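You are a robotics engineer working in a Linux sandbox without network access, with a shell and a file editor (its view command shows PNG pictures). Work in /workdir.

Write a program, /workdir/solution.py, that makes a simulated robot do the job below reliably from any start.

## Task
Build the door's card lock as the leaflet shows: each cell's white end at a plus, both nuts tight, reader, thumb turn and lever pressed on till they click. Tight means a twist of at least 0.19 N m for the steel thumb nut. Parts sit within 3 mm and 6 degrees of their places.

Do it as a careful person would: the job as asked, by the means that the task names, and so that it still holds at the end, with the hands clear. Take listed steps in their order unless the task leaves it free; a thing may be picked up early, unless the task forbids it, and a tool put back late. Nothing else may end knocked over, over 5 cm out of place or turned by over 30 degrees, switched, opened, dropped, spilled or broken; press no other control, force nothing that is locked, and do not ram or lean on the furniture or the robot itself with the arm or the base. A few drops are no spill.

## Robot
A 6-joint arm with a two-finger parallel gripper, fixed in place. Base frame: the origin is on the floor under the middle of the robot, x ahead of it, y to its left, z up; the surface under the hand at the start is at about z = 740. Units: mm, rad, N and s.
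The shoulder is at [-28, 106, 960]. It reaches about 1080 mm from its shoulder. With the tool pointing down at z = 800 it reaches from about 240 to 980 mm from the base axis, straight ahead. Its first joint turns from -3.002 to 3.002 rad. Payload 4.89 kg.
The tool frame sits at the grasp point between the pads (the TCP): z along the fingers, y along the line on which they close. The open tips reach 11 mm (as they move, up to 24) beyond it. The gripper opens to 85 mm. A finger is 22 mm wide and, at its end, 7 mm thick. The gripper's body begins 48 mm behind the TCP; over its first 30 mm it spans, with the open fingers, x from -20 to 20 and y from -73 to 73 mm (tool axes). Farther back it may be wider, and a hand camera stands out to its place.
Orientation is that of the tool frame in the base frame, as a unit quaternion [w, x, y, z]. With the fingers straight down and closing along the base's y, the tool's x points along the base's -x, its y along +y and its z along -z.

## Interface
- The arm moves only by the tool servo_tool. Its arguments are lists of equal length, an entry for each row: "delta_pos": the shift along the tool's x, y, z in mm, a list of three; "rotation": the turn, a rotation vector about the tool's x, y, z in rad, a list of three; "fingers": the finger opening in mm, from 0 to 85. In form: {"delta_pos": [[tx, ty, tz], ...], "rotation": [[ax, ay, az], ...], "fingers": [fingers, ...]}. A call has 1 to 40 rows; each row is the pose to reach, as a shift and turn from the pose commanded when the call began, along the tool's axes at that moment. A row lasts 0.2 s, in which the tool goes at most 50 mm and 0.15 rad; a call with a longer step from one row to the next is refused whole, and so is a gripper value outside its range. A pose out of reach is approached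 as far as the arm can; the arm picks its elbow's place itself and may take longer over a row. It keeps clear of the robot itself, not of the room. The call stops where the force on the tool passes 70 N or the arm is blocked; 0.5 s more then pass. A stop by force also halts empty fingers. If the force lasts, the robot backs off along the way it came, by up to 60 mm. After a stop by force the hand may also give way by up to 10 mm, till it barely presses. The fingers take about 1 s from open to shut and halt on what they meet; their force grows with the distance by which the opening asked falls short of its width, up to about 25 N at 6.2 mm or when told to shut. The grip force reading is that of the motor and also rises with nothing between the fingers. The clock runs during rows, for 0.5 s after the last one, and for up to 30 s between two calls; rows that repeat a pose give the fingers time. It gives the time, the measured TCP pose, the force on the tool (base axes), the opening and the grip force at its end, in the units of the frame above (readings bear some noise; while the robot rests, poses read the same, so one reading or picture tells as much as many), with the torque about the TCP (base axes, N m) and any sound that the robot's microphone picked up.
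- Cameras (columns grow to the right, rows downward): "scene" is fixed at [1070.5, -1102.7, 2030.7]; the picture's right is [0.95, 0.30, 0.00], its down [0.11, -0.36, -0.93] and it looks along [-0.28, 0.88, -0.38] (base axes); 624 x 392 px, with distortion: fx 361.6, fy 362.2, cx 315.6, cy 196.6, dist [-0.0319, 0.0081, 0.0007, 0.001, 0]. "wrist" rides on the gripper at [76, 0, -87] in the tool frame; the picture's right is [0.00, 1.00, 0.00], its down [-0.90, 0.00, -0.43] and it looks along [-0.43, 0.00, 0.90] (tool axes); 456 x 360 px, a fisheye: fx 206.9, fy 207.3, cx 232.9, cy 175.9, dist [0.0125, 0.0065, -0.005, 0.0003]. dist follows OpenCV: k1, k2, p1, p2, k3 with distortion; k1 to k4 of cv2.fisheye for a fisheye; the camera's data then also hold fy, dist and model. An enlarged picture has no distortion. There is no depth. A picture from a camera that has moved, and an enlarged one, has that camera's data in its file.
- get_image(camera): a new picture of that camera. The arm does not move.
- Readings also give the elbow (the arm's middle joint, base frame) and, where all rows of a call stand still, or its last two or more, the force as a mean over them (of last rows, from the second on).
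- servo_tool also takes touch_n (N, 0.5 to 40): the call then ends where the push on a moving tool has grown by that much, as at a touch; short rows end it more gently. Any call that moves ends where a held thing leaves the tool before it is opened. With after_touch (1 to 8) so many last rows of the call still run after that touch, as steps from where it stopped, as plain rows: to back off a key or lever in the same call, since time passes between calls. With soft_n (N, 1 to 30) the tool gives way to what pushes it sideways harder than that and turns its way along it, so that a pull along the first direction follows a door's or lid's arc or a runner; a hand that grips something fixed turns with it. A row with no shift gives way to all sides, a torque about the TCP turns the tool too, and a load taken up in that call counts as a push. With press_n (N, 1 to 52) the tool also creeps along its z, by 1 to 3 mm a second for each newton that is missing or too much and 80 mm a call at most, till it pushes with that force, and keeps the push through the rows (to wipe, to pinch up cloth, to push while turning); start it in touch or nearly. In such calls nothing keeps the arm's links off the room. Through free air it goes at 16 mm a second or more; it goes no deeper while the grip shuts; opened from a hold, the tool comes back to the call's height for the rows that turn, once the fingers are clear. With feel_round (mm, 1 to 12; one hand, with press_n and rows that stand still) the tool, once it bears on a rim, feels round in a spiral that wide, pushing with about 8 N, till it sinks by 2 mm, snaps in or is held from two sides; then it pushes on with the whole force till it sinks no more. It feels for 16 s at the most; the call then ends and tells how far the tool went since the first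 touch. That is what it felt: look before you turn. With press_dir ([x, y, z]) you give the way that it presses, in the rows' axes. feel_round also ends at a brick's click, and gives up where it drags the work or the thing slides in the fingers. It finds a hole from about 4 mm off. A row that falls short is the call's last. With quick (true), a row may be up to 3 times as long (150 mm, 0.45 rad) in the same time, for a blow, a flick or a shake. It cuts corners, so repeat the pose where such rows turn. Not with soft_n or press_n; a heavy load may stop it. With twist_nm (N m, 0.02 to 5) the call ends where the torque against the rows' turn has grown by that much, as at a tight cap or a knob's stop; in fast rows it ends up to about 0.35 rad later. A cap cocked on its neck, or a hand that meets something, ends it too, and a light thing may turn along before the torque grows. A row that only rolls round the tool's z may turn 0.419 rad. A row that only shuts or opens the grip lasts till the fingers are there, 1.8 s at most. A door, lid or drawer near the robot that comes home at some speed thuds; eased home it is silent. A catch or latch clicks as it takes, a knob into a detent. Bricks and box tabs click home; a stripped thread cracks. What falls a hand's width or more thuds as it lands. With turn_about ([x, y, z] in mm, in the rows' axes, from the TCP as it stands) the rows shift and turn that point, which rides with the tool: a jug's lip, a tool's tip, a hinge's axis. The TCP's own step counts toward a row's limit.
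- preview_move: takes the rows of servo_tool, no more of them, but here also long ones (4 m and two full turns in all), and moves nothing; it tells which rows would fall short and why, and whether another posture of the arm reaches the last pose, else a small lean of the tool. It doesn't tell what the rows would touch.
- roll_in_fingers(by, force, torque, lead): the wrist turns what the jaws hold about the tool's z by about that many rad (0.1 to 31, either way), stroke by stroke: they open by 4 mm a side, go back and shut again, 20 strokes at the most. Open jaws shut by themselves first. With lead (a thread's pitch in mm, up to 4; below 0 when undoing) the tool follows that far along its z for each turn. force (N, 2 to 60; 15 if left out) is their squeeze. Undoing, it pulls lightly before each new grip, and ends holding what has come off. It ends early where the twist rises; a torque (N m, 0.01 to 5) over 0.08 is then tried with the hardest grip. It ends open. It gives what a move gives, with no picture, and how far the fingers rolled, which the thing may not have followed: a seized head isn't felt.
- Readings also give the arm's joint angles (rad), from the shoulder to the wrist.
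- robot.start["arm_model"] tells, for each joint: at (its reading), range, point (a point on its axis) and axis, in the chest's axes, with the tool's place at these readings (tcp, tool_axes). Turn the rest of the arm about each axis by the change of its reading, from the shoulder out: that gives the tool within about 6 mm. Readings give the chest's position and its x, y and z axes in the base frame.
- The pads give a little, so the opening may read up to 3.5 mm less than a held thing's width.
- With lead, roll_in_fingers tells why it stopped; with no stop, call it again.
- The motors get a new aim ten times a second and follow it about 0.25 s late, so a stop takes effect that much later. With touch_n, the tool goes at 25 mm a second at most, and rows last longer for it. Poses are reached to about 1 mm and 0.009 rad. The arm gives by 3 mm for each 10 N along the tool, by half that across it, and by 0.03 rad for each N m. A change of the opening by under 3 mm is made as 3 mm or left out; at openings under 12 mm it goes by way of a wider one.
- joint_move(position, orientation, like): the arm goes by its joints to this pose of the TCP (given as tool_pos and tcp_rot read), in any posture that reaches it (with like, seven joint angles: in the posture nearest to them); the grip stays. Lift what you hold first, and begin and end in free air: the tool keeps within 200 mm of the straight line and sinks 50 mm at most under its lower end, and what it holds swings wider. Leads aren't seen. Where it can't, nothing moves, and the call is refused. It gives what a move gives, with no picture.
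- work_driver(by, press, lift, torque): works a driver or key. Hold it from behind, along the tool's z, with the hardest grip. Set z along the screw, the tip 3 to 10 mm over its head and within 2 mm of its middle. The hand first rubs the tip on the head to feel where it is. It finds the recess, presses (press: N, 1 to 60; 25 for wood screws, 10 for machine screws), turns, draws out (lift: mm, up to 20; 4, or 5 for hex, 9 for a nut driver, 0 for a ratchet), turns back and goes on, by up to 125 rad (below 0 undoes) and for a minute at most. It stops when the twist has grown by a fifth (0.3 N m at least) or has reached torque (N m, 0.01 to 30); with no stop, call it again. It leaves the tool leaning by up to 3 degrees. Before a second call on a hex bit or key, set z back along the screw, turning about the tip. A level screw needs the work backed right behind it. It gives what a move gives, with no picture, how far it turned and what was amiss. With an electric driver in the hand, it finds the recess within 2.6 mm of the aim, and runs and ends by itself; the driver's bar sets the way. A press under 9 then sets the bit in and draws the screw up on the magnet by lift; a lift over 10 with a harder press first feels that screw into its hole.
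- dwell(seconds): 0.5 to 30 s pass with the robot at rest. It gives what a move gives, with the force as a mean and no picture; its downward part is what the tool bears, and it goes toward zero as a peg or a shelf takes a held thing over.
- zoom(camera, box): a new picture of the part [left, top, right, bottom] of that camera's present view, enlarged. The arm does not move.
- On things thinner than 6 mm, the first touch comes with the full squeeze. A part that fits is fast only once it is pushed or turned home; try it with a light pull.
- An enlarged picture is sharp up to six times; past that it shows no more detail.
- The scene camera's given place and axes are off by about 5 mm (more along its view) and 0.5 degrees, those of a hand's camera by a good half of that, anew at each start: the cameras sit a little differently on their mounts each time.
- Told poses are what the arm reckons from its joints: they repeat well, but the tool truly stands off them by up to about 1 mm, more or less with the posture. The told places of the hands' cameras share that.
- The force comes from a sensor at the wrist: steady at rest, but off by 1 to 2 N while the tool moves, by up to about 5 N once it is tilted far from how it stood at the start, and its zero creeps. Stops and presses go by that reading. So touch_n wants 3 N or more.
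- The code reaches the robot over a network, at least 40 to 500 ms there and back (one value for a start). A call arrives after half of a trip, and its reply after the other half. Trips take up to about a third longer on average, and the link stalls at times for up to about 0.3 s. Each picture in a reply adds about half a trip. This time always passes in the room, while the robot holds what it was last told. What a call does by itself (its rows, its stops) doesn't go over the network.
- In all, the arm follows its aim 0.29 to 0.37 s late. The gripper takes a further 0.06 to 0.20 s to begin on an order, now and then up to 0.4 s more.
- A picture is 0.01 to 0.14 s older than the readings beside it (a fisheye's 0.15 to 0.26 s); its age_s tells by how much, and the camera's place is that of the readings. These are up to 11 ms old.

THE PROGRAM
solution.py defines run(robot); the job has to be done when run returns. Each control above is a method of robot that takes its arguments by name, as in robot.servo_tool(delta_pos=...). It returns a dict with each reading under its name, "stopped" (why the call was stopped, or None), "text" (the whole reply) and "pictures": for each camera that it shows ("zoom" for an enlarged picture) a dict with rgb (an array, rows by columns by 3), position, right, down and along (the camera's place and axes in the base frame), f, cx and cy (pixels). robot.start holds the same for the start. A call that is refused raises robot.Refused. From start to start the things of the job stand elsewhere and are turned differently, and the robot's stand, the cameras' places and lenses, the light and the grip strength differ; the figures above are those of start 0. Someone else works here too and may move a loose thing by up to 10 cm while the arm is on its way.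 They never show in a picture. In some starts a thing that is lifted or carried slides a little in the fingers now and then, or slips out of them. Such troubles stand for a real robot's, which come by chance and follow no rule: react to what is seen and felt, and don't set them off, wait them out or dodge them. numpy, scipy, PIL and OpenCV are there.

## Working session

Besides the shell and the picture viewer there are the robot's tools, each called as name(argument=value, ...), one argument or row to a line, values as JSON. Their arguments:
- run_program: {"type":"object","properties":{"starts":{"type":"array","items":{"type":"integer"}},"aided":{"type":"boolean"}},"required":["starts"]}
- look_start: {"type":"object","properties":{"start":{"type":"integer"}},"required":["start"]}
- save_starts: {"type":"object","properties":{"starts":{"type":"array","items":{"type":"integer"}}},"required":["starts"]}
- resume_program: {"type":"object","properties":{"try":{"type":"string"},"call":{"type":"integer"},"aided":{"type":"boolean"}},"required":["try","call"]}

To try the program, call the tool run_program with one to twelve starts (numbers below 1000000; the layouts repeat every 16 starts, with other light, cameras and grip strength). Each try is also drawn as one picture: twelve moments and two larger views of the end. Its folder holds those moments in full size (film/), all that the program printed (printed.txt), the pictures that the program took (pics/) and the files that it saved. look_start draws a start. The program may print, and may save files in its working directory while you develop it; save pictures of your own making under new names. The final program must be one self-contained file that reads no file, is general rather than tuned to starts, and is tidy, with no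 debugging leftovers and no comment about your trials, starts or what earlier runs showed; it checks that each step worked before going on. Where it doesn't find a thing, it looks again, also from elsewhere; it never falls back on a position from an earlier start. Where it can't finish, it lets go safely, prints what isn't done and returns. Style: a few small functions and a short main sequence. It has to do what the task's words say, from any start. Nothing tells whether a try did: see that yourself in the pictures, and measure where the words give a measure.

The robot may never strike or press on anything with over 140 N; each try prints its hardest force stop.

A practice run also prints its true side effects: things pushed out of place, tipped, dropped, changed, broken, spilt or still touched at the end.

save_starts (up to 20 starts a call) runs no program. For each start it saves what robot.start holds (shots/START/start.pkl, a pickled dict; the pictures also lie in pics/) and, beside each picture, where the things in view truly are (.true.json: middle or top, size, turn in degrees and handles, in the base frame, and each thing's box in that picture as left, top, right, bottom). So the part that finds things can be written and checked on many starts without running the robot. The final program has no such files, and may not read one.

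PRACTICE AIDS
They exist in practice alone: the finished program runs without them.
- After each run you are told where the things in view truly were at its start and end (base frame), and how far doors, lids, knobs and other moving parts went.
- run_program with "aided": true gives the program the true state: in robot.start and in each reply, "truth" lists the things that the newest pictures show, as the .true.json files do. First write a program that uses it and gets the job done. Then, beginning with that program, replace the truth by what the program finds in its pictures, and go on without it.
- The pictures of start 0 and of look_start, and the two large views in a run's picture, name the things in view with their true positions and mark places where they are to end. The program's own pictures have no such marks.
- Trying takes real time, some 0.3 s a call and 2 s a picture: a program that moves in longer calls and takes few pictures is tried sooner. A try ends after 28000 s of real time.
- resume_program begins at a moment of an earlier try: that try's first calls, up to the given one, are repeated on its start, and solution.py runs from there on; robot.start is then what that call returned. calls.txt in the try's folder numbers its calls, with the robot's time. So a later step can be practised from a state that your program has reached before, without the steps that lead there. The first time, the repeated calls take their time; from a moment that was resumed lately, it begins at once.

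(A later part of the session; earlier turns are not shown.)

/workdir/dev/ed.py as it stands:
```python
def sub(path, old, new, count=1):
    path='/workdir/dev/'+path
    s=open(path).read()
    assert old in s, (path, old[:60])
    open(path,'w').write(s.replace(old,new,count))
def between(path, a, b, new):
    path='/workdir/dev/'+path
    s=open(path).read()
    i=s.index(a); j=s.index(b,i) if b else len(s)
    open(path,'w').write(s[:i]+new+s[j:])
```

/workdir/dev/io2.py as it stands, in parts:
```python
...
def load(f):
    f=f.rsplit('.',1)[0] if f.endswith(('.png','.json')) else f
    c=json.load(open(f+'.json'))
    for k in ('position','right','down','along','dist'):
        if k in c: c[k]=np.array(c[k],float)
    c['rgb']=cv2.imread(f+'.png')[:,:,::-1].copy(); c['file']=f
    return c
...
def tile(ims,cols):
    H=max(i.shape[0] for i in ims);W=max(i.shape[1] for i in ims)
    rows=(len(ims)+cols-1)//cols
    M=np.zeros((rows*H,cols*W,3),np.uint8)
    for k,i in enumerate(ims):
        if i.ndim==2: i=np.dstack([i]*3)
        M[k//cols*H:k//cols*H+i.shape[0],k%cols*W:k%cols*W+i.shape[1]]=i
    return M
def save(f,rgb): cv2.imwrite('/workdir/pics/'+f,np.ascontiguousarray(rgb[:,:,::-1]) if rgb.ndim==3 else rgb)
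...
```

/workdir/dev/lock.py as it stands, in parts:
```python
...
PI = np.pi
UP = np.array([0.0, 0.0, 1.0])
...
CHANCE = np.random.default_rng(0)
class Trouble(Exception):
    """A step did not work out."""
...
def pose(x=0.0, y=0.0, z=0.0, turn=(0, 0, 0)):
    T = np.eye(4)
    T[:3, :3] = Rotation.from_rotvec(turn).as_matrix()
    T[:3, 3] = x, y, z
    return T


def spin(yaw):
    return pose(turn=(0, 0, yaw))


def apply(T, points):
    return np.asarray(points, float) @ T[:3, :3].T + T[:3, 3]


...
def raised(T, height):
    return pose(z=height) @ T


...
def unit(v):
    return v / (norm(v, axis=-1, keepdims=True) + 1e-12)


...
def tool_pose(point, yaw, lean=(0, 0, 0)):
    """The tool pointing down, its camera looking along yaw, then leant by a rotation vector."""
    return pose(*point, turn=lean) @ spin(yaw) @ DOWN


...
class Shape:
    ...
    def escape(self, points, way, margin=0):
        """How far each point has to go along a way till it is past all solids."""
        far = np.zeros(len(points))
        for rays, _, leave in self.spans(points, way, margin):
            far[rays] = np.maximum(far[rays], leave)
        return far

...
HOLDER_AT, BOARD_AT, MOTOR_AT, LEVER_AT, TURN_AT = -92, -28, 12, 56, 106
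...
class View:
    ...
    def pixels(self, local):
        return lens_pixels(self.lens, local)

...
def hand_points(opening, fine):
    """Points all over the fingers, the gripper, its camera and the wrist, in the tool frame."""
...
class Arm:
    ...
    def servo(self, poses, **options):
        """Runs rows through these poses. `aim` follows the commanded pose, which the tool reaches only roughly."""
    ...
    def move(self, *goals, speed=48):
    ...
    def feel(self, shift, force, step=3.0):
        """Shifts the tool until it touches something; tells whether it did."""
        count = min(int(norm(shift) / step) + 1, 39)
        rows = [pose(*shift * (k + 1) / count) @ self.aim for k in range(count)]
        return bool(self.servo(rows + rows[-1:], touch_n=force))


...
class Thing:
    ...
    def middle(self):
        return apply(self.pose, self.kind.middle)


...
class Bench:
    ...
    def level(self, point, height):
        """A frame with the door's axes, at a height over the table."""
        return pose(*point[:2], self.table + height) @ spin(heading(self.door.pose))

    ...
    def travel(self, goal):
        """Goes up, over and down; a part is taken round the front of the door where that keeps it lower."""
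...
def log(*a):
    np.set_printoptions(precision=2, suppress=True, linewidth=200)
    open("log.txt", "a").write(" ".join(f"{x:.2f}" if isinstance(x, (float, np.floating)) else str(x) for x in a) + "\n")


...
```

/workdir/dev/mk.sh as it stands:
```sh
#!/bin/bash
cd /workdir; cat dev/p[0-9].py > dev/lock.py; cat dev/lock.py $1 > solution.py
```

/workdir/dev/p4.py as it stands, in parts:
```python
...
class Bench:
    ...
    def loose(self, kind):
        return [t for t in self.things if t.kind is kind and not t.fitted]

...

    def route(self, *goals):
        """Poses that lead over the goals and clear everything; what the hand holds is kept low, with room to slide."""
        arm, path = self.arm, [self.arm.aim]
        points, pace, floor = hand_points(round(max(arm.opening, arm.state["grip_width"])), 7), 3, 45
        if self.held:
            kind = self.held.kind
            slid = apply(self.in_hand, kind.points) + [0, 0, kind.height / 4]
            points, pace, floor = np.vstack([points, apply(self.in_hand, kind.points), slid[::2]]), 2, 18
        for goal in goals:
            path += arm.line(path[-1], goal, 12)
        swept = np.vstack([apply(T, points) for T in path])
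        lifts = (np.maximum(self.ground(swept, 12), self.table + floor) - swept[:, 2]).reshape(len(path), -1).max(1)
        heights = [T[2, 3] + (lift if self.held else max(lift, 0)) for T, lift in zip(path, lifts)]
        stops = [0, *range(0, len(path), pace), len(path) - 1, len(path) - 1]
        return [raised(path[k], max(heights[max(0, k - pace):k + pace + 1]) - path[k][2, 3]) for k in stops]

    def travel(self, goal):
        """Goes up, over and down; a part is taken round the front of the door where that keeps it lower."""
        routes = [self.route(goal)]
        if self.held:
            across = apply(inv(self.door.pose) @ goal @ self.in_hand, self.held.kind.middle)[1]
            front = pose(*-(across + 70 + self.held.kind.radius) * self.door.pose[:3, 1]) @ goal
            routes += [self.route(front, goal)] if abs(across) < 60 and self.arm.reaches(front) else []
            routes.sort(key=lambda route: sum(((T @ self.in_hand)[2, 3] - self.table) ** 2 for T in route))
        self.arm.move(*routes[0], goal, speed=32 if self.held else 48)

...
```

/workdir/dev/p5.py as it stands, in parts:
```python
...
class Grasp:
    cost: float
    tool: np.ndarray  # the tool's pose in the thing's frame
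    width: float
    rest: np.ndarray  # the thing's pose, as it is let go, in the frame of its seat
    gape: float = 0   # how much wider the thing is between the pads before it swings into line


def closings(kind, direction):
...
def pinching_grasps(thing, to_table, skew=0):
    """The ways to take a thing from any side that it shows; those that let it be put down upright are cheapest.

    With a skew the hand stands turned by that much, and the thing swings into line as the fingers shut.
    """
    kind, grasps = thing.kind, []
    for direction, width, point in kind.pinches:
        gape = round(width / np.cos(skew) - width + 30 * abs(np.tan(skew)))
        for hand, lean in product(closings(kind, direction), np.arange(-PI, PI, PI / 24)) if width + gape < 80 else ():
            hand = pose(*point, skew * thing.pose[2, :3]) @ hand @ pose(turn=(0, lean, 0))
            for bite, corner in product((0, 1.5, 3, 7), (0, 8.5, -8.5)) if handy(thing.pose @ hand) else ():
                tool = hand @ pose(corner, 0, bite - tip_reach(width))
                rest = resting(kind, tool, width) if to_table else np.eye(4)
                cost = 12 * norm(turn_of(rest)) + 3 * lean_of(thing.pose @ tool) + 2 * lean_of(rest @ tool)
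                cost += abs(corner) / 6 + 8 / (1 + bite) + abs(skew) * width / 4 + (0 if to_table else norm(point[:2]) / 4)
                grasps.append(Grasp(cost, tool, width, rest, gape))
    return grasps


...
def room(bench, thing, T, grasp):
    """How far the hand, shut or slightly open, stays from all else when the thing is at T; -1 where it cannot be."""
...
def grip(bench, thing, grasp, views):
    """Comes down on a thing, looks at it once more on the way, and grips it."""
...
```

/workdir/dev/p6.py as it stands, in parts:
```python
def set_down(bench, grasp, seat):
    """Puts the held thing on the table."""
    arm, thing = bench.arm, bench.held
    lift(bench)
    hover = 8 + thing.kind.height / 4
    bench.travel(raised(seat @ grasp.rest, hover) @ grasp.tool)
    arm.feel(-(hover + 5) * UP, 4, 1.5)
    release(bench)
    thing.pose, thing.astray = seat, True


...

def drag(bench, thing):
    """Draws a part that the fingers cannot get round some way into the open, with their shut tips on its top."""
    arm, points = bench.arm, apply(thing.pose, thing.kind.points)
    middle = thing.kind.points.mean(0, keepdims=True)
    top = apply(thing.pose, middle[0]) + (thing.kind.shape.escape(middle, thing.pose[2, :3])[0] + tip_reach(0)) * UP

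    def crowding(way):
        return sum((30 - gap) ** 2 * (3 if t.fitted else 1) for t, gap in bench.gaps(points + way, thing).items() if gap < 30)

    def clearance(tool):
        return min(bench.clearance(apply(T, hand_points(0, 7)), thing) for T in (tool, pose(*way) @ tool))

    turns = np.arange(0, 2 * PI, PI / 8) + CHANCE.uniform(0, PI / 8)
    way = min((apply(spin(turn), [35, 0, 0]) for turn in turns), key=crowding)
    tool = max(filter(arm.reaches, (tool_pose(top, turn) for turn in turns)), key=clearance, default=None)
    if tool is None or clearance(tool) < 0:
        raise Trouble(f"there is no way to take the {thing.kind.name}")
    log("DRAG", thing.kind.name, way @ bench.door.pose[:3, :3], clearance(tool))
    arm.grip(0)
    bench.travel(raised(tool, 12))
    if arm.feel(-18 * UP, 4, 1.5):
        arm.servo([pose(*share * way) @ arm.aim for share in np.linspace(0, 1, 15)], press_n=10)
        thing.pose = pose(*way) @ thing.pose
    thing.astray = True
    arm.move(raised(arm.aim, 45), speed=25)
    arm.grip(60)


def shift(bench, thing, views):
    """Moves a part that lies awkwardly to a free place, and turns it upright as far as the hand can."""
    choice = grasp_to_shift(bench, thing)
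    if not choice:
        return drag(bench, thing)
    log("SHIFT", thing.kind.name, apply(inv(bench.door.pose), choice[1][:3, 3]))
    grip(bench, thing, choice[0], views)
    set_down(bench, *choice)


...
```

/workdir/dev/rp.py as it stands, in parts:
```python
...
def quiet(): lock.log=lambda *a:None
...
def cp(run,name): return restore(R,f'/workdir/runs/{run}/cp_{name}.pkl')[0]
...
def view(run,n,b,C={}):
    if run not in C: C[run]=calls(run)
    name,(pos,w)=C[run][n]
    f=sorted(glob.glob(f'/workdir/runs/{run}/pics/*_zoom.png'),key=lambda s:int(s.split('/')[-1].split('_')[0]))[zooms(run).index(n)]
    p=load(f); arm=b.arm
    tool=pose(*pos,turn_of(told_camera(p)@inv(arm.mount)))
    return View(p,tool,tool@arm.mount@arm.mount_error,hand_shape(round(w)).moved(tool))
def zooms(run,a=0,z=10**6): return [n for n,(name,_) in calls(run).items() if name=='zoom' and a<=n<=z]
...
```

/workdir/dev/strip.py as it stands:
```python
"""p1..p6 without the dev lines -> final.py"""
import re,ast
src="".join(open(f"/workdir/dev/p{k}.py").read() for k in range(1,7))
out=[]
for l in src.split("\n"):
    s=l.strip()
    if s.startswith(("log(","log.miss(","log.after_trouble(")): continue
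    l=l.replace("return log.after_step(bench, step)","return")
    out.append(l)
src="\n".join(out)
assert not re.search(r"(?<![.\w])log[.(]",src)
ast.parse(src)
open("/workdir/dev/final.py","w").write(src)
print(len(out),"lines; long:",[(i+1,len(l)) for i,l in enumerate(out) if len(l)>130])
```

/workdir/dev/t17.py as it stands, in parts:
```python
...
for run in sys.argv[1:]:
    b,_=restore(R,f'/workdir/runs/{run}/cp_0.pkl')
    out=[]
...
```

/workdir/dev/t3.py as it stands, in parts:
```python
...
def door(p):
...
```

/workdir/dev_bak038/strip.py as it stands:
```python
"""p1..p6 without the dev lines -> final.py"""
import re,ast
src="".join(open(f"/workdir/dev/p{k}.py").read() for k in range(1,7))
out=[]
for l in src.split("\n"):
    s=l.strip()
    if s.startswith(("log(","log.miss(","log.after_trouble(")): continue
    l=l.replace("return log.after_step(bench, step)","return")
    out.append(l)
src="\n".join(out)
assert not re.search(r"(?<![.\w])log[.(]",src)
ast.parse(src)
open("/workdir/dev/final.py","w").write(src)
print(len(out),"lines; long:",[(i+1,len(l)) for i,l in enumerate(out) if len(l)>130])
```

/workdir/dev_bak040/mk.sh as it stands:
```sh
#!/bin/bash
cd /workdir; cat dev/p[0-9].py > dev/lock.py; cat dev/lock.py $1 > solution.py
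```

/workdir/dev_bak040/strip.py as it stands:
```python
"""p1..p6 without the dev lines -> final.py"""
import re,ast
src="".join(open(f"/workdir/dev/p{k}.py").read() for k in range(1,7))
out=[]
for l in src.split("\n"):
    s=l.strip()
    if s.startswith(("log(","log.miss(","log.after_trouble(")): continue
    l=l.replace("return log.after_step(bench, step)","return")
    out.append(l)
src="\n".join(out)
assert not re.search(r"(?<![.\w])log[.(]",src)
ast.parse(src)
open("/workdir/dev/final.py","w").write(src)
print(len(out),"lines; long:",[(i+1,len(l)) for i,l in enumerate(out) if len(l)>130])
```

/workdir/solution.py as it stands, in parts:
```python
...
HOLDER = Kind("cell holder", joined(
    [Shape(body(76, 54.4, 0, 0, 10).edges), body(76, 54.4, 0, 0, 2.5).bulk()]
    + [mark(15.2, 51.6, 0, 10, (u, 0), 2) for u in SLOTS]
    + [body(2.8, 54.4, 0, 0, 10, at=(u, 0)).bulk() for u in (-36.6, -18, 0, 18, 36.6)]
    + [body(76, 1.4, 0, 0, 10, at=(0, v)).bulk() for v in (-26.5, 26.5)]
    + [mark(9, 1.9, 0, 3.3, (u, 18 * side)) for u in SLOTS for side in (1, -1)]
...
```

View /workdir/pics/m.png

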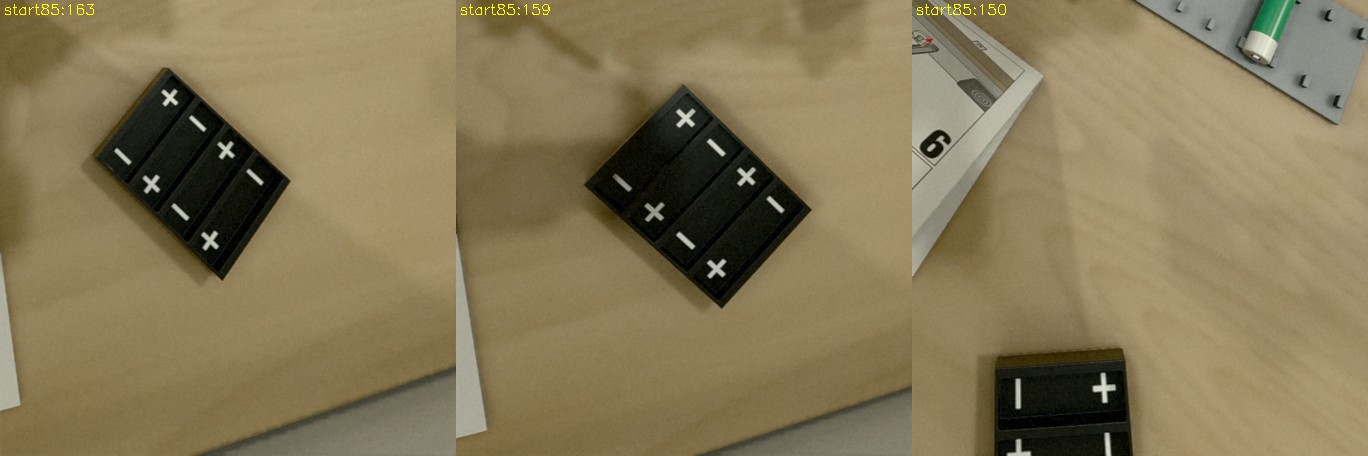

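```bash
cd /workdir/dev && cp -r /workdir/dev /workdir/dev_bak042 && cat > x1.py <<'EOF'
from ed import *
between('p6.py', 'def drag(bench, thing):', 'def shift(bench', '''def pressing_grasps(bench, thing, lean, nearer):
    """The ways to rest the shut fingertips on a thing's top, leaning outward, a share of its radius nearer than its middle."""
    outward = unit((thing.middle - bench.arm.AXIS) * [1, 1, 0])
    spot = bench.level(apply(thing.pose, thing.kind.points.mean(0)) - nearer * thing.kind.radius * outward, 0)[:3, 3]
    for yaw in np.arange(0, 2 * PI, PI / 8):
        tool = tool_pose((0, 0, 0), yaw, lean * np.cross(outward, UP))
        points = apply(tool, hand_points(0, 3))
        tool = pose(*spot - points[points[:, 2] < points[:, 2].min() + 2].mean(0)) @ tool
        height = thing.kind.shape.escape(apply(inv(thing.pose) @ tool, hand_points(5, 3)), thing.pose[2, :3]).max()
        if height > 1:
            yield Grasp(0, inv(thing.pose) @ raised(tool, height + 0.5), 0, np.eye(4))


def drag(bench, thing):
    """Draws a part that the fingers cannot get round some way into the open, with their shut tips on its top."""
    arm, points = bench.arm, apply(thing.pose, thing.kind.points)
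    home = apply(bench.door.pose, [0, -150, 0])

    def crowding(way):
        gaps = bench.gaps(points + way, thing).items()
        return sum((30 - gap) ** 2 * (3 if t.fitted else 1) for t, gap in gaps if gap < 30) + 4 * norm(thing.middle + way - home)

    def clearance(grasp):
        return min(room(bench, thing, T, grasp) for T in (thing.pose, pose(*way) @ thing.pose))

    way = min((apply(spin(turn), [35, 0, 0]) for turn in np.arange(0, 2 * PI, PI / 8) + CHANCE.uniform(0, PI / 8)), key=crowding)
    for lean, nearer in product((0, 0.3, 0.6, 0.75, 0.9), (0, 0.3, 0.55)):
        grasp = max(pressing_grasps(bench, thing, lean, nearer), key=clearance, default=None)
        if grasp and clearance(grasp) > 0:
            break
    else:
        raise Trouble(f"there is no way to take the {thing.kind.name}")
    log("DRAG", thing.kind.name, way @ bench.door.pose[:3, :3], clearance(grasp), lean, nearer)
    arm.grip(0)
    bench.travel(raised(thing.pose @ grasp.tool, 12))
    if arm.feel(-18 * UP, 4, 1.5):
        rows = [pose(*share * way) @ arm.aim for share in np.linspace(0, 1, 15)]
        arm.servo(rows, press_n=10, press_dir=(-arm.tool[2, :3]).tolist())
        thing.pose = pose(*way) @ thing.pose
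    thing.astray = True
    arm.move(raised(arm.aim, 45), speed=25)
    arm.grip(60)


''')
sub('p5.py', "abs(skew) * width / 4 + (0 if to_table else norm(point[:2]) / 4)", "abs(skew) * width / 4 + norm(point[:2]) / 4")
EOF
python x1.py; cat ed.py; grep -n "def shift" -B3 -A3 p6.py; cat e10.py e12.py
```

```text
def sub(path, old, new, count=1):
    path='/workdir/dev/'+path
    s=open(path).read()
    assert old in s, (path, old[:60])
    open(path,'w').write(s.replace(old,new,count))
def between(path, a, b, new):
    path='/workdir/dev/'+path
    s=open(path).read()
    i=s.index(a); j=s.index(b,i) if b else len(s)
    open(path,'w').write(s[:i]+new+s[j:])
147-    arm.grip(60)
148-
149-
150:def shift(bench, thing, views):
151-    """Moves a part that lies awkwardly to a free place, and turns it upright as far as the hand can."""
152-    choice = grasp_to_shift(bench, thing)
153-    if not choice:


def finish(bench):
    try:
        build(bench) if undone(bench, INSIDE) else [do(bench, step) for step in undone(bench, OUTSIDE)]
        log("ALL DONE", bench.arm.state["clock"], bench.arm.robot.calls)
    except Trouble as t:
        log("GAVE UP", t)
    withdraw(bench)
    checkpoint(bench, "end")


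def run(robot):
    bench, _ = restore(robot, CP)
    finish(bench)




def run(robot):
    bench, _ = restore(robot, CP)
    for step in undone(bench, STEPS)[:N]:
        do(bench, step)
    print("".join(l for l in open("log.txt") if "resid" not in l))
```

```bash
cd /workdir/dev && cat > x1.py <<'EOF'
from ed import *
sub('p5.py', """    gape: float = 0   # how much wider the thing is between the pads before it swings into line
""", """    gape: float = 0   # how much wider the thing is between the pads before it swings into line
    droop: float = 0  # how far it may swing down, being held off its middle
""")
sub('p5.py', "grasps.append(Grasp(cost, tool, width, rest, gape))", "grasps.append(Grasp(cost, tool, width, rest, gape, min(35, 2.5 * norm(point[:2]))))")
sub('p6.py', """    hover = 8 + thing.kind.height / 4
    bench.travel(raised(seat @ grasp.rest, hover) @ grasp.tool)
""", """    hover = 8 + thing.kind.height / 4 + grasp.droop
    bench.travel(raised(seat @ grasp.rest, hover) @ grasp.tool, grasp.droop)
""")
sub('p4.py', '''    def route(self, *goals):
        """Poses that lead over the goals and clear everything; what the hand holds is kept low, with room to slide."""''',
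'''    def route(self, *goals, droop=0):
        """Poses that lead over the goals and clear everything; what the hand holds is kept low, with room to slide."""''')
sub('p4.py', "heights = [T[2, 3] + (lift if self.held else max(lift, 0)) for T, lift in zip(path, lifts)]", "heights = [T[2, 3] + (lift + droop if self.held else max(lift, 0)) for T, lift in zip(path, lifts)]")
sub('p4.py', "def travel(self, goal):", "def travel(self, goal, droop=0):")
sub('p4.py', "routes = [self.route(goal)]", "routes = [self.route(goal, droop=droop)]")
sub('p4.py', "routes += [self.route(front, goal)] if", "routes += [self.route(front, goal, droop=droop)] if")
EOF
python x1.py; cd /workdir; dev/mk.sh dev/e12.py; echo "CP, N = '/workdir/runs/040_start85/cp_trouble163.pkl', 1" >> solution.py
cat > dev/t33.py <<'EOF'
from rp import *
b=cp('040_start85','trouble163'); th=b.loose(HOLDER)[0]
t=time.time()
for lean, nearer in product((0, 0.3, 0.6, 0.75, 0.9), (0, 0.3, 0.55)):
    G=list(pressing_grasps(b,th,lean,nearer))
    print(lean,nearer,len(G),[round(room(b,th,th.pose,g),1) for g in G])
print(time.time()-t)
EOF
cd dev; OMP_NUM_THREADS=1 python t33.py
```

```text
0 0 16 [-1, -1, -1, -1, -1, -1, -1, -1, -1, -1, -1, -1, -1, -1, -1, -1]
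0 0.3 16 [-1, -1, -1, -1, -1, -1, -1, -1, -1, -1, -1, -1, -1, -1, -1, -1]
0 0.55 16 [-1, -1, -1, -1, -1, -1, -1, -1, -1, -1, -1, -1, -1, -1, -1, -1]
0.3 0 16 [-1, -1, -1, -1, -1, -1, -1, -1, -1, -1, -1, -1, -1, -1, -1, -1]
0.3 0.3 16 [-1, -1, -1, -1, -1, -1, -1, -1, -1, -1, -1, -1, -1, -1, -1, -1]
0.3 0.55 16 [-1, -1, -1, -1, -1, -1, -1, -1, -1, -1, -1, -1, -1, -1, -1, -1]
0.6 0 16 [-1, -1, -1, -1, -1, -1, -1, -1, -1, -1, -1, -1, -1, -1, -1, -1]
0.6 0.3 16 [-1, -1, -1, -1, -1, -1, -1, -1, -1, -1, -1, -1, -1, -1, -1, -1]
0.6 0.55 16 [-1, -1, -1, -1, -1, -1, -1, -1, -1, -1, -1, -1, -1, -1, -1, -1]
0.75 0 16 [-1, -1, -1, -1, -1, -1, -1, -1, -1, -1, -1, -1, -1, -1, -1, -1]
0.75 0.3 16 [-1, -1, np.float64(6.5), -1, -1, -1, -1, -1, -1, -1, -1, -1, -1, -1, -1, -1]
0.75 0.55 16 [np.float64(9.7), np.float64(4.5), np.float64(5.2), np.float64(3.5), np.float64(7.4), np.float64(10.1), -1, -1, np.float64(-8.0), np.float64(4.5), -1, np.float64(3.5), np.float64(7.4), np.float64(10.8), -1, -1]
0.9 0 16 [-1, -1, -1, -1, -1, -1, -1, -1, -1, -1, -1, -1, -1, -1, -1, -1]
0.9 0.3 16 [-1, -1, -1, -1, -1, -1, -1, -1, -1, -1, -1, -1, -1, -1, -1, -1]
0.9 0.55 16 [-1, -1, -1, -1, -1, -1, -1, -1, -1, -1, -1, -1, -1, -1, -1, -1]
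1.0552873611450195
```

resume_program(
  try="040_start85",
  call=163,
  aided=true,
)

```text
start 85: the program crashed; ended at 1386 s after 161 calls; force stops 0; side effects: none; picture: runs/043_start85/film.png
truly, at the start (base frame, mm): spring cassette middle [992.0, 403.0, 746.0], turned 98.0 degrees; clutch motor middle [692.0, 363.0, 750.0], turned 65.0 degrees; circuit board middle [472.0, 623.0, 746.0], turned 40.0 degrees; cell holder middle [581.0, 849.0, 745.0], turned 74.0 degrees; green cell middle [436.0, 903.0, 747.0], turned 139.0 degrees; green cell middle [385.0, 606.0, 747.0], turned -105.0 degrees; green cell middle [552.0, 701.0, 747.0], turned 56.0 degrees; lock cover middle [498.0, 404.0, 754.0], turned -45.0 degrees; nylon bush middle [799.0, 252.0, 744.0], turned -48.0 degrees; steel thumb nut middle [530.0, 549.0, 747.0], turned -90.0 degrees; steel thumb nut middle [673.0, 443.0, 747.0], turned 32.0 degrees; card reader middle [736.0, 170.0, 747.0], turned 6.0 degrees; thumb turn middle [632.0, 395.0, 754.0], turned -89.0 degrees; lever handle middle [880.0, 323.0, 791.0], turned -41.0 degrees; zero button middle [202.0, 753.0, 751.0], turned -32.0 degrees; one button middle [163.0, 792.0, 751.0], turned -49.0 degrees
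truly, at the end (base frame, mm): spring cassette middle [714.0, 508.0, 796.0], turned 45.0 degrees; clutch motor middle [684.0, 540.0, 793.0], turned -45.0 degrees; circuit board middle [472.0, 623.0, 746.0], turned 40.0 degrees; cell holder middle [621.0, 911.0, 745.0], turned 80.0 degrees; green cell middle [436.0, 903.0, 747.0], turned 139.0 degrees; green cell middle [472.0, 765.0, 751.0], turned 45.0 degrees; lock cover middle [498.0, 404.0, 754.0], turned -45.0 degrees; nylon bush middle [799.0, 252.0, 744.0], turned -48.0 degrees; card reader middle [736.0, 170.0, 747.0], turned 6.0 degrees; thumb turn middle [632.0, 395.0, 754.0], turned -89.0 degrees; lever handle middle [880.0, 323.0, 791.0], turned -41.0 degrees; cell rest middle [484.0, 753.0, 744.0], turned -45.0 degrees; leaflet middle [814.0, 678.0, 873.0], turned -47.0 degrees
Traceback (most recent call last):
  File "solution.py", line 1727, in run
    do(bench, step)
    ~~^^^^^^^^^^^^^
  File "solution.py", line 1570, in do
    raise Trouble(f"the {step.kind.name} could not be fitted")
<run_path>.Trouble: the cell holder could not be fitted
```

```bash
cd /workdir; grep -v resid runs/043_start85/log.txt | cut -c1-190 | head -30; head -30 runs/043_start85/texts.txt | cut -c1-420
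```

```text
inspect cell holder 0.84 0.88 [-0.01 -0.05  0.03]
DRAG cell holder [  8.61 -33.93  -0.  ] 2.12 0.75 0.30
examine cell holder 0.87 [621.13 913.09 745.15] door [-295.96  220.38  -44.57] tilt 0.06
DRAG cell holder [ 13.86 -32.14  -0.  ] 0.95 0.75 0.30
examine cell holder 0.89 [620.87 911.58 744.89] door [-295.09  219.13  -44.83] tilt 0.08
DRAG cell holder [ 10.93 -33.25  -0.  ] 11.02 0.75 0.30
examine cell holder 0.88 [620.9  911.79 744.51] door [-295.21  219.3   -45.21] tilt 0.28
DRAG cell holder [  8.2  -34.03  -0.  ] 11.17 0.75 0.30
examine cell holder 0.90 [620.9  911.71 744.62] door [-295.16  219.24  -45.1 ] tilt 0.25
DRAG cell holder [  7.36 -34.22  -0.  ] 11.12 0.75 0.30
examine cell holder 0.89 [620.87 911.54 745.05] door [-295.06  219.1   -44.67] tilt 0.18
DRAG cell holder [ 10.97 -33.24  -0.  ] 11.04 0.75 0.30
examine cell holder 0.88 [620.84 911.73 744.37] door [-295.21  219.22  -45.35] tilt 0.46
DRAG cell holder [ 11.51 -33.05  -0.  ] 11.10 0.75 0.30
examine cell holder 0.90 [621.02 911.58 744.6 ] door [-294.98  219.24  -45.12] tilt 0.32
DRAG cell holder [  9.84 -33.59  -0.  ] 10.96 0.75 0.30
examine cell holder 0.88 [620.81 911.57 745.  ] door [-295.11  219.08  -44.72] tilt 0.23
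DRAG cell holder [ 11.58 -33.03  -0.  ] 11.10 0.75 0.30
examine cell holder 0.84 [620.77 911.54 745.05] door [-295.13  219.04  -44.67] tilt 0.08
DRAG cell holder [  4.05 -34.76  -0.  ] 11.11 0.75 0.30
examine cell holder 0.90 [620.95 911.73 744.43] door [-295.13  219.3   -45.29] tilt 0.31
DRAG cell holder [ 13.7  -32.21  -0.  ] 11.10 0.75 0.30
examine cell holder 0.87 [620.94 911.6  744.81] door [-295.05  219.19  -44.91] tilt 0.13
DRAG cell holder [  9.06 -33.81  -0.  ] 11.03 0.75 0.30
examine cell holder 0.86 [620.74 911.53 745.37] door [-295.15  219.    -44.35] tilt 0.15
DRAG cell holder [  8.32 -34.    -0.  ] 11.14 0.75 0.30
examine cell holder 0.88 [620.77 911.52 744.71] door [-295.11  219.02  -45.01] tilt 0.19
DRAG cell holder [ 13.3  -32.37  -0.  ] 11.08 0.75 0.30
164 servo_tool [] [532.8, 835.3, 886.5] [-0.3, -0.1, 0.2] [-0.03, -0.02, -0.01] 83.2 
165 zoom [('camera', 'wrist')] None None None None 
166 servo_tool [] [532.8, 835.3, 886.6] [-0.3, -0.3, -0.1] [0.01, -0.03, -0.02] 0.0 
167 servo_tool [] [565.2, 860.1, 848.7] [-0.6, -0.2, -0.3] [0.02, -0.05, -0.01] 0.0 
168 servo_tool [] [605.0, 891.9, 824.0] [0.0, -0.2, -1.5] [0.15, -0.02, 0.03] 0.0 
169 servo_tool [] [610.4, 895.6, 789.8] [-0.2, 0.1, -1.5] [0.12, -0.05, 0.02] 0.0 
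170 servo_tool [('touch_n', 4)] [610.6, 895.6, 772.0] [0.2, 0.0, 0.1] [0.19, -0.03, 0.03] 0.0 
171 servo_tool [] [610.5, 895.8, 816.6] [0.1, 0.1, -2.4] [0.19, -0.06, 0.01] 0.0 
172 servo_tool [] [610.6, 895.8, 816.5] [0.1, 0.1, -2.5] [0.19, -0.05, 0.02] 60.0 
173 servo_tool [] [602.0, 863.3, 844.9] [-0.2, -0.1, -1.4] [0.1, -0.04, 0.0] 60.0 
174 servo_tool [] [594.0, 827.3, 870.6] [-0.4, -0.2, -1.3] [0.09, -0.05, -0.02] 60.0 
175 servo_tool [] [593.9, 827.4, 870.6] [-0.3, -0.3, -1.4] [0.11, -0.03, -0.01] 60.0 
176 zoom [('camera', 'wrist')] None None None None 
177 servo_tool [] [512.0, 827.0, 910.2] [-0.2, -0.5, -0.1] [0.07, 0.0, 0.0] 60.0 
178 zoom [('camera', 'wrist')] None None None None 
179 servo_tool [] [594.0, 755.4, 910.6] [-0.4, -0.1, 0.0] [-0.01, -0.02, -0.01] 60.0 
180 zoom [('camera', 'wrist')] None None None None 
181 servo_tool [] [594.0, 755.4, 910.6] [-0.4, -0.1, 0.0] [0.0, -0.03, -0.01] 0.0 
182 servo_tool [] [600.9, 814.7, 862.2] [-0.4, -0.4, -0.8] [0.07, -0.04, 0.01] 0.0 
183 servo_tool [] [609.2, 887.3, 833.7] [-0.2, -0.1, -1.9] [0.17, -0.05, 0.02] 0.0 
184 servo_tool [] [609.9, 893.9, 789.5] [0.0, -0.3, -1.9] [0.18, -0.02, 0.04] 0.0 
185 servo_tool [('touch_n', 4)] [610.1, 894.2, 772.2] [0.3, 0.3, 0.0] [0.18, -0.03, 0.06] 0.0 
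186 servo_tool [] [610.0, 894.0, 816.0] [0.0, -0.2, -2.3] [0.19, -0.05, 0.0] 0.0 
187 servo_tool [] [610.0, 894.0, 816.0] [0.0, -0.3, -2.4] [0.21, -0.05, 0.0] 60.0 
188 servo_tool [] [595.2, 866.0, 852.5] [-0.3, -0.3, -1.9] [0.16, -0.06, -0.01] 60.0 
189 servo_tool [] [579.1, 833.8, 890.2] [-0.5, -0.2, -1.2] [0.06, -0.06, -0.02] 60.0 
190 servo_tool [] [579.2, 833.8, 890.2] [-0.2, 0.0, -0.9] [0.05, 0.0, -0.02] 60.0 
191 zoom [('camera', 'wrist')] None None None None 
192 servo_tool [] [483.4, 880.5, 891.3] [-0.1, 0.4, -1.1] [0.01, 0.01, 0.01] 60.0 
193 zoom [('camera', 'wrist')] None None None None 
```

```bash
cd /workdir/dev && cat > x1.py <<'EOF'
from ed import *
sub('p6.py', """    if arm.feel(-18 * UP, 4, 1.5):
        rows""", """    if arm.feel(-28 * UP, 4, 1.5):
        rows""")
EOF
python x1.py; cd /workdir; dev/mk.sh dev/e12.py; echo "CP, N = '/workdir/runs/040_start85/cp_trouble163.pkl', 1" >> solution.py
```

```text
(no output)
```

resume_program(
  try="040_start85",
  call=163,
  aided=true,
)

```text
start 85: the program ran to its end; ended at 811 s after 65 calls; force stops 0; side effects: none; picture: runs/044_start85/film.png
truly, at the start (base frame, mm): spring cassette middle [992.0, 403.0, 746.0], turned 98.0 degrees; clutch motor middle [692.0, 363.0, 750.0], turned 65.0 degrees; circuit board middle [472.0, 623.0, 746.0], turned 40.0 degrees; cell holder middle [581.0, 849.0, 745.0], turned 74.0 degrees; green cell middle [436.0, 903.0, 747.0], turned 139.0 degrees; green cell middle [385.0, 606.0, 747.0], turned -105.0 degrees; green cell middle [552.0, 701.0, 747.0], turned 56.0 degrees; lock cover middle [498.0, 404.0, 754.0], turned -45.0 degrees; nylon bush middle [799.0, 252.0, 744.0], turned -48.0 degrees; steel thumb nut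 middle [530.0, 549.0, 747.0], turned -90.0 degrees; steel thumb nut middle [673.0, 443.0, 747.0], turned 32.0 degrees; card reader middle [736.0, 170.0, 747.0], turned 6.0 degrees; thumb turn middle [632.0, 395.0, 754.0], turned -89.0 degrees; lever handle middle [880.0, 323.0, 791.0], turned -41.0 degrees; zero button middle [202.0, 753.0, 751.0], turned -32.0 degrees; one button middle [163.0, 792.0, 751.0], turned -49.0 degrees
truly, at the end (base frame, mm): long spindle middle [715.0, 508.0, 798.0], turned -45.0 degrees; spring cassette middle [714.0, 508.0, 796.0], turned 45.0 degrees; clutch motor middle [684.0, 540.0, 793.0], turned -45.0 degrees; circuit board middle [472.0, 623.0, 746.0], turned 40.0 degrees; cell holder middle [610.0, 613.0, 788.0], turned -45.0 degrees; green cell middle [472.0, 765.0, 751.0], turned 45.0 degrees; green cell middle [385.0, 606.0, 747.0], turned -105.0 degrees; green cell middle [552.0, 701.0, 747.0], turned 56.0 degrees; lock cover middle [498.0, 404.0, 754.0], turned -45.0 degrees; nylon bush middle [799.0, 252.0, 744.0], turned -48.0 degrees; steel thumb nut middle [530.0, 549.0, 747.0], turned -90.0 degrees; steel thumb nut middle [673.0, 443.0, 747.0], turned 32.0 degrees; card reader middle [736.0, 170.0, 747.0], turned 6.0 degrees; thumb turn middle [632.0, 395.0, 754.0], turned -89.0 degrees; lever handle middle [880.0, 323.0, 791.0], turned -41.0 degrees; leaflet middle [813.0, 678.0, 873.0], turned -47.0 degrees
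inspect cell holder 0.85 0.88 [0.29 0.02 0.02]
DRAG cell holder [  8.61 -33.93  -0.  ] 10.58 0.75 0.55
examine cell holder 0.89 [605.15 890.98 745.33] door [-291.67  193.45  -44.39] tilt 0.20
DRAG cell holder [  0.51 -35.    -0.  ] 21.87 0.60 0.30
examine cell holder 0.88 [582.21 865.93 744.55] door [-290.24  159.5   -45.18] tilt 0.47
SHIFT cell holder [-271.29  -76.65  -49.94]
grasp [29.02 -3.94  8.38] width 54.40 lean 0.66 then 0.65 rest 0.00 cost 14.64 open 69
pregrasp cell holder 0.80 [-0.07 -0.06  0.27] z 0.36 tilt 0.08
   grip 55.20 54.40 [-0.1, 0.7, 1.0] [-0.03  0.8  -0.13]
examine cell holder 0.87 [426.18 686.16 745.14] door [-273.85  -77.97  -44.6 ] tilt 0.31
grasp [ 0.    0.   24.19] width 54.40 lean 0.00 then 0.00 rest 0.00 cost 0.00 open 63
pregrasp cell holder 0.81 [ 0.05 -0.04  0.14] z 0.32 tilt 0.10
   grip 54.50 54.40 [-0.1, -0.1, 0.5] [0.01 0.15 0.5 ]
   hold 0.76 0.73 [-0.01 -0.34  0.02] [ 0.   -0.05 -0.01] 54.50
   hold 0.83 0.79 [ 0.    0.05 -0.01] [ 0.04 -0.09 -0.02] 54.50
   drift 0.87 [-0.    0.05  0.01] 0.02
   miss [-0.18 -0.19  9.93] [-0.08 -0.15  0.1 ] [-0.4, -0.2, 0.4] 804.30
   miss [-0.18 -0.05  3.53] [-0.08 -0.15  0.1 ] [-0.7, 0.1, 0.8] 806.60
   hold 0.85 0.84 [ 0.03 -0.03 -0.03] [ 0.02 -0.01 -0.05] 54.50
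   drift 0.90 [-0.14 -0.01  0.05] 0.00
   height 3.68
   drift 0.91 [-0.08 -0.06  0.18] 0.02
   verify cell holder 0.89 [-0.14  0.11  0.08] [ 0.43 -0.09  0.39] 0.34 
TRUTH cell holder [ 0. -0.  0.] yaw 0 tilt 0
cpu 95.37 5418.53
CHECKPOINT 5 call 228
```

```bash
cd /workdir; python dev/strip.py; awk 'length>125{print FILENAME": "FNR": "length": "$0}' dev/final.py | cut -c1-220; python - <<'EOF'
import ast,collections
src=open('/workdir/dev/final.py').read(); t=ast.parse(src)
fs=[(n.end_lineno-n.lineno+1,n.name) for n in ast.walk(t) if isinstance(n,ast.FunctionDef)]
print(len(fs),sorted(fs)[::-1][:14])
names=collections.Counter(n.id for n in ast.walk(t) if isinstance(n,ast.Name) and isinstance(n.ctx,ast.Load))
attrs=collections.Counter(n.attr for n in ast.walk(t) if isinstance(n,ast.Attribute) and isinstance(n.ctx,ast.Load))
print('unused funcs',[n for _,n in fs if not names[n] and not attrs[n]])
print('unused imports',[a.name for n in t.body if isinstance(n,(ast.Import,ast.ImportFrom)) for a in n.names if not names[a.asname or a.name]])
for f in ast.walk(t):
    if isinstance(f,ast.FunctionDef):
        st={n.id for n in ast.walk(f) if isinstance(n,ast.Name) and isinstance(n.ctx,ast.Store)}|{a.arg for a in f.args.args}
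        ld={n.id for n in ast.walk(f) if isinstance(n,ast.Name) and isinstance(n.ctx,ast.Load)}
        if st-ld-{'_','self'}: print(f.name,st-ld-{'_','self'})
g={n.id for s in t.body if isinstance(s,ast.Assign) for n in ast.walk(s) if isinstance(n,ast.Name) and isinstance(n.ctx,ast.Store)}
print('unused globals',[x for x in g if not names[x]])
EOF
```

```text
1595 lines; long: [(274, 138), (649, 133), (724, 131), (902, 133)]
dev/final.py: 246: 126: CASSETTE = Kind("spring cassette", rod(42, 0, 12, 0.5) + mark(9, 9, 0, 12, step=0.4) + mark(9, 9, 0, 0, step=0.4, facing=-UP),
dev/final.py: 264: 130: CELL = Kind("cell", (rod(14.1, -25.1, 12.35) + rod(14.1, 12.35, 23.3) + rod(5, 23.3, 25.1, facets=3)).moved(pose(z=7, turn=ON_X)),
dev/final.py: 274: 138:            14, [("grey", outline(27, 27, 13.5))], 12, [((0, 0, PI / 12), 26.5, 4, 0)], [((0, 0, PI / 12), 26.5, (0, 0, 9))], [OVER, ON_X])
dev/final.py: 300: 128: NEIGHBOURS = Kind("neighbours", body(300, 800, 0, 0, 30, at=(-615, 0), step=9) + body(300, 800, 0, 0, 200, at=(600, 0), step=9),
dev/final.py: 609: 127:             shift, turn = (np.where(np.abs(d) < 2 * most, d.clip(-most, most), 0) for d, most in ((shift, 0.7), (turn, 0.006)))
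dev/final.py: 649: 133:             picture = self.robot.zoom(camera="wrist", box=[*(middle - half).tolist(), *(middle + half).tolist()])["pictures"]["zoom"]
dev/final.py: 724: 131:     STOCK = {COVER: 1, READER: 1, HOLDER: 1, REST: 1, LEVER: 1, CASSETTE: 1, BOARD: 1, MOTOR: 1, BUSH: 1, NUT: 2, TURN: 1, CELL: 4}
dev/final.py: 829: 130:         for u, distance, turn in ((110, 190, 0), (40, 190, 1.6), (0, 360, 1.6), (0, 360, -1.6), (-40, 190, -1.6), (-100, 190, 0)):
dev/final.py: 902: 133:                 heights[near] = np.maximum(heights[near], t.kind.shape.escape(apply(inv(t.pose), feet[near]), t.pose[2, :3], margin))
dev/final.py: 978: 128:             found = [c for height in heights for c in candidates(lie, views, self.level(point, height), size, self.wood, count)]
dev/final.py: 995: 130:         views = [self.look_down(point, max(270, 2 * kind.radius), 2 * kind.radius + 80, aside=apply(spin(turn + way), [65, 0, 0]))
dev/final.py: 1007: 129:                 shake = pose(z=CHANCE.normal(2, 4)) @ tipped(apply(best.pose, kind.middle), CHANCE.normal(0, (0.25, 0.25, 0.03)))
dev/final.py: 1388: 126:     *[Step(CELL, pose(u, 0, 3.1) @ spin(side * PI / 2), 7, 4.5, host=HOLDER, nudges=((0.4, 0), (0.4, 0), (1.3, 0), (-0.5, 0)))
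dev/final.py: 1419: 128:     choices = (choose_grasp(bench, thing, pinching_grasps(thing, True, skew), places) for skew in (0, 0.18, -0.18, 0.33, -0.33))
dev/final.py: 1433: 127:     """The ways to rest the shut fingertips on a thing's top, leaning outward, a share of its radius nearer than its middle."""
dev/final.py: 1452: 129:         return sum((30 - gap) ** 2 * (3 if t.fitted else 1) for t, gap in gaps if gap < 30) + 4 * norm(thing.middle + way - home)
dev/final.py: 1457: 129:     way = min((apply(spin(turn), [35, 0, 0]) for turn in np.arange(0, 2 * PI, PI / 8) + CHANCE.uniform(0, PI / 8)), key=crowding)
dev/final.py: 1552: 126:     views = [bench.look_down(apply(door, [u, 0, 0]), 190, 150, aside=-70 * door[:3, 1]) for u in (HOLDER_AT, 0, TURN_AT - 25)]
142 [(46, 'fit'), (28, 'insert'), (28, 'drag'), (24, 'seated'), (24, 'plan_view'), (24, 'grip'), (23, 'check_hold'), (22, 'candidates'), (21, 'find_door'), (21, 'examine'), (20, 'survey'), (20, 'nearest_edges'), (19, 'locate'), (19, 'choose_grasp')]
unused funcs ['run', '__add__', '__post_init__', '__init__', '__init__', '__init__']
unused imports ['combinations']
unused globals []
```

```bash
cd /workdir; cat > dev/t34.py <<'EOF'
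from rp import *
import pickle,os
quiet()
best={}
for d in sorted(glob.glob('/workdir/runs/0[34]*_start*')):
    run=os.path.basename(d); s=int(run.split('start')[1])
    if os.path.exists(d+'/cp_5.pkl') and os.path.exists(d+'/cp_0.pkl') and int(run[:3])>=34: best.setdefault(s%16,[]).append(run)
ims=[]
for k in sorted(best):
    run=best[k][-1]; b=cp(run,5); n=pickle.load(open(f'/workdir/runs/{run}/cp_5.pkl','rb'))['calls']
    v=view(run,max(z for z in zooms(run) if z<=n),b)
    g=np.stack(np.meshgrid(np.arange(-45,45,0.3),np.arange(35,-35,-0.3)),2)
    P=apply(b.door.pose,np.c_[g.reshape(-1,2)+[HOLDER_AT,0],np.full(g.shape[0]*g.shape[1],-3.5)])
    uv=v.pixels(apply(inv(v.camera),P)).reshape(g.shape).astype(np.float32)
    im=np.uint8(255*(cv2.remap(v.rgb,uv,None,cv2.INTER_LINEAR)/255)**0.7); cv2.putText(im,f'{k} {run}',(3,14),0,0.5,(255,255,0),1); ims.append(im)
print({k:len(v) for k,v in best.items()})
save('m.png',tile(ims,4))
EOF
dev/mk.sh dev/e6.py; cd dev; OMP_NUM_THREADS=1 python t34.py
```

```text
{14: 3, 2: 3, 0: 4, 1: 3, 4: 2, 5: 3, 9: 4, 10: 3, 11: 2, 12: 3, 3: 2, 6: 3, 7: 2, 13: 2, 15: 2, 8: 2}
```

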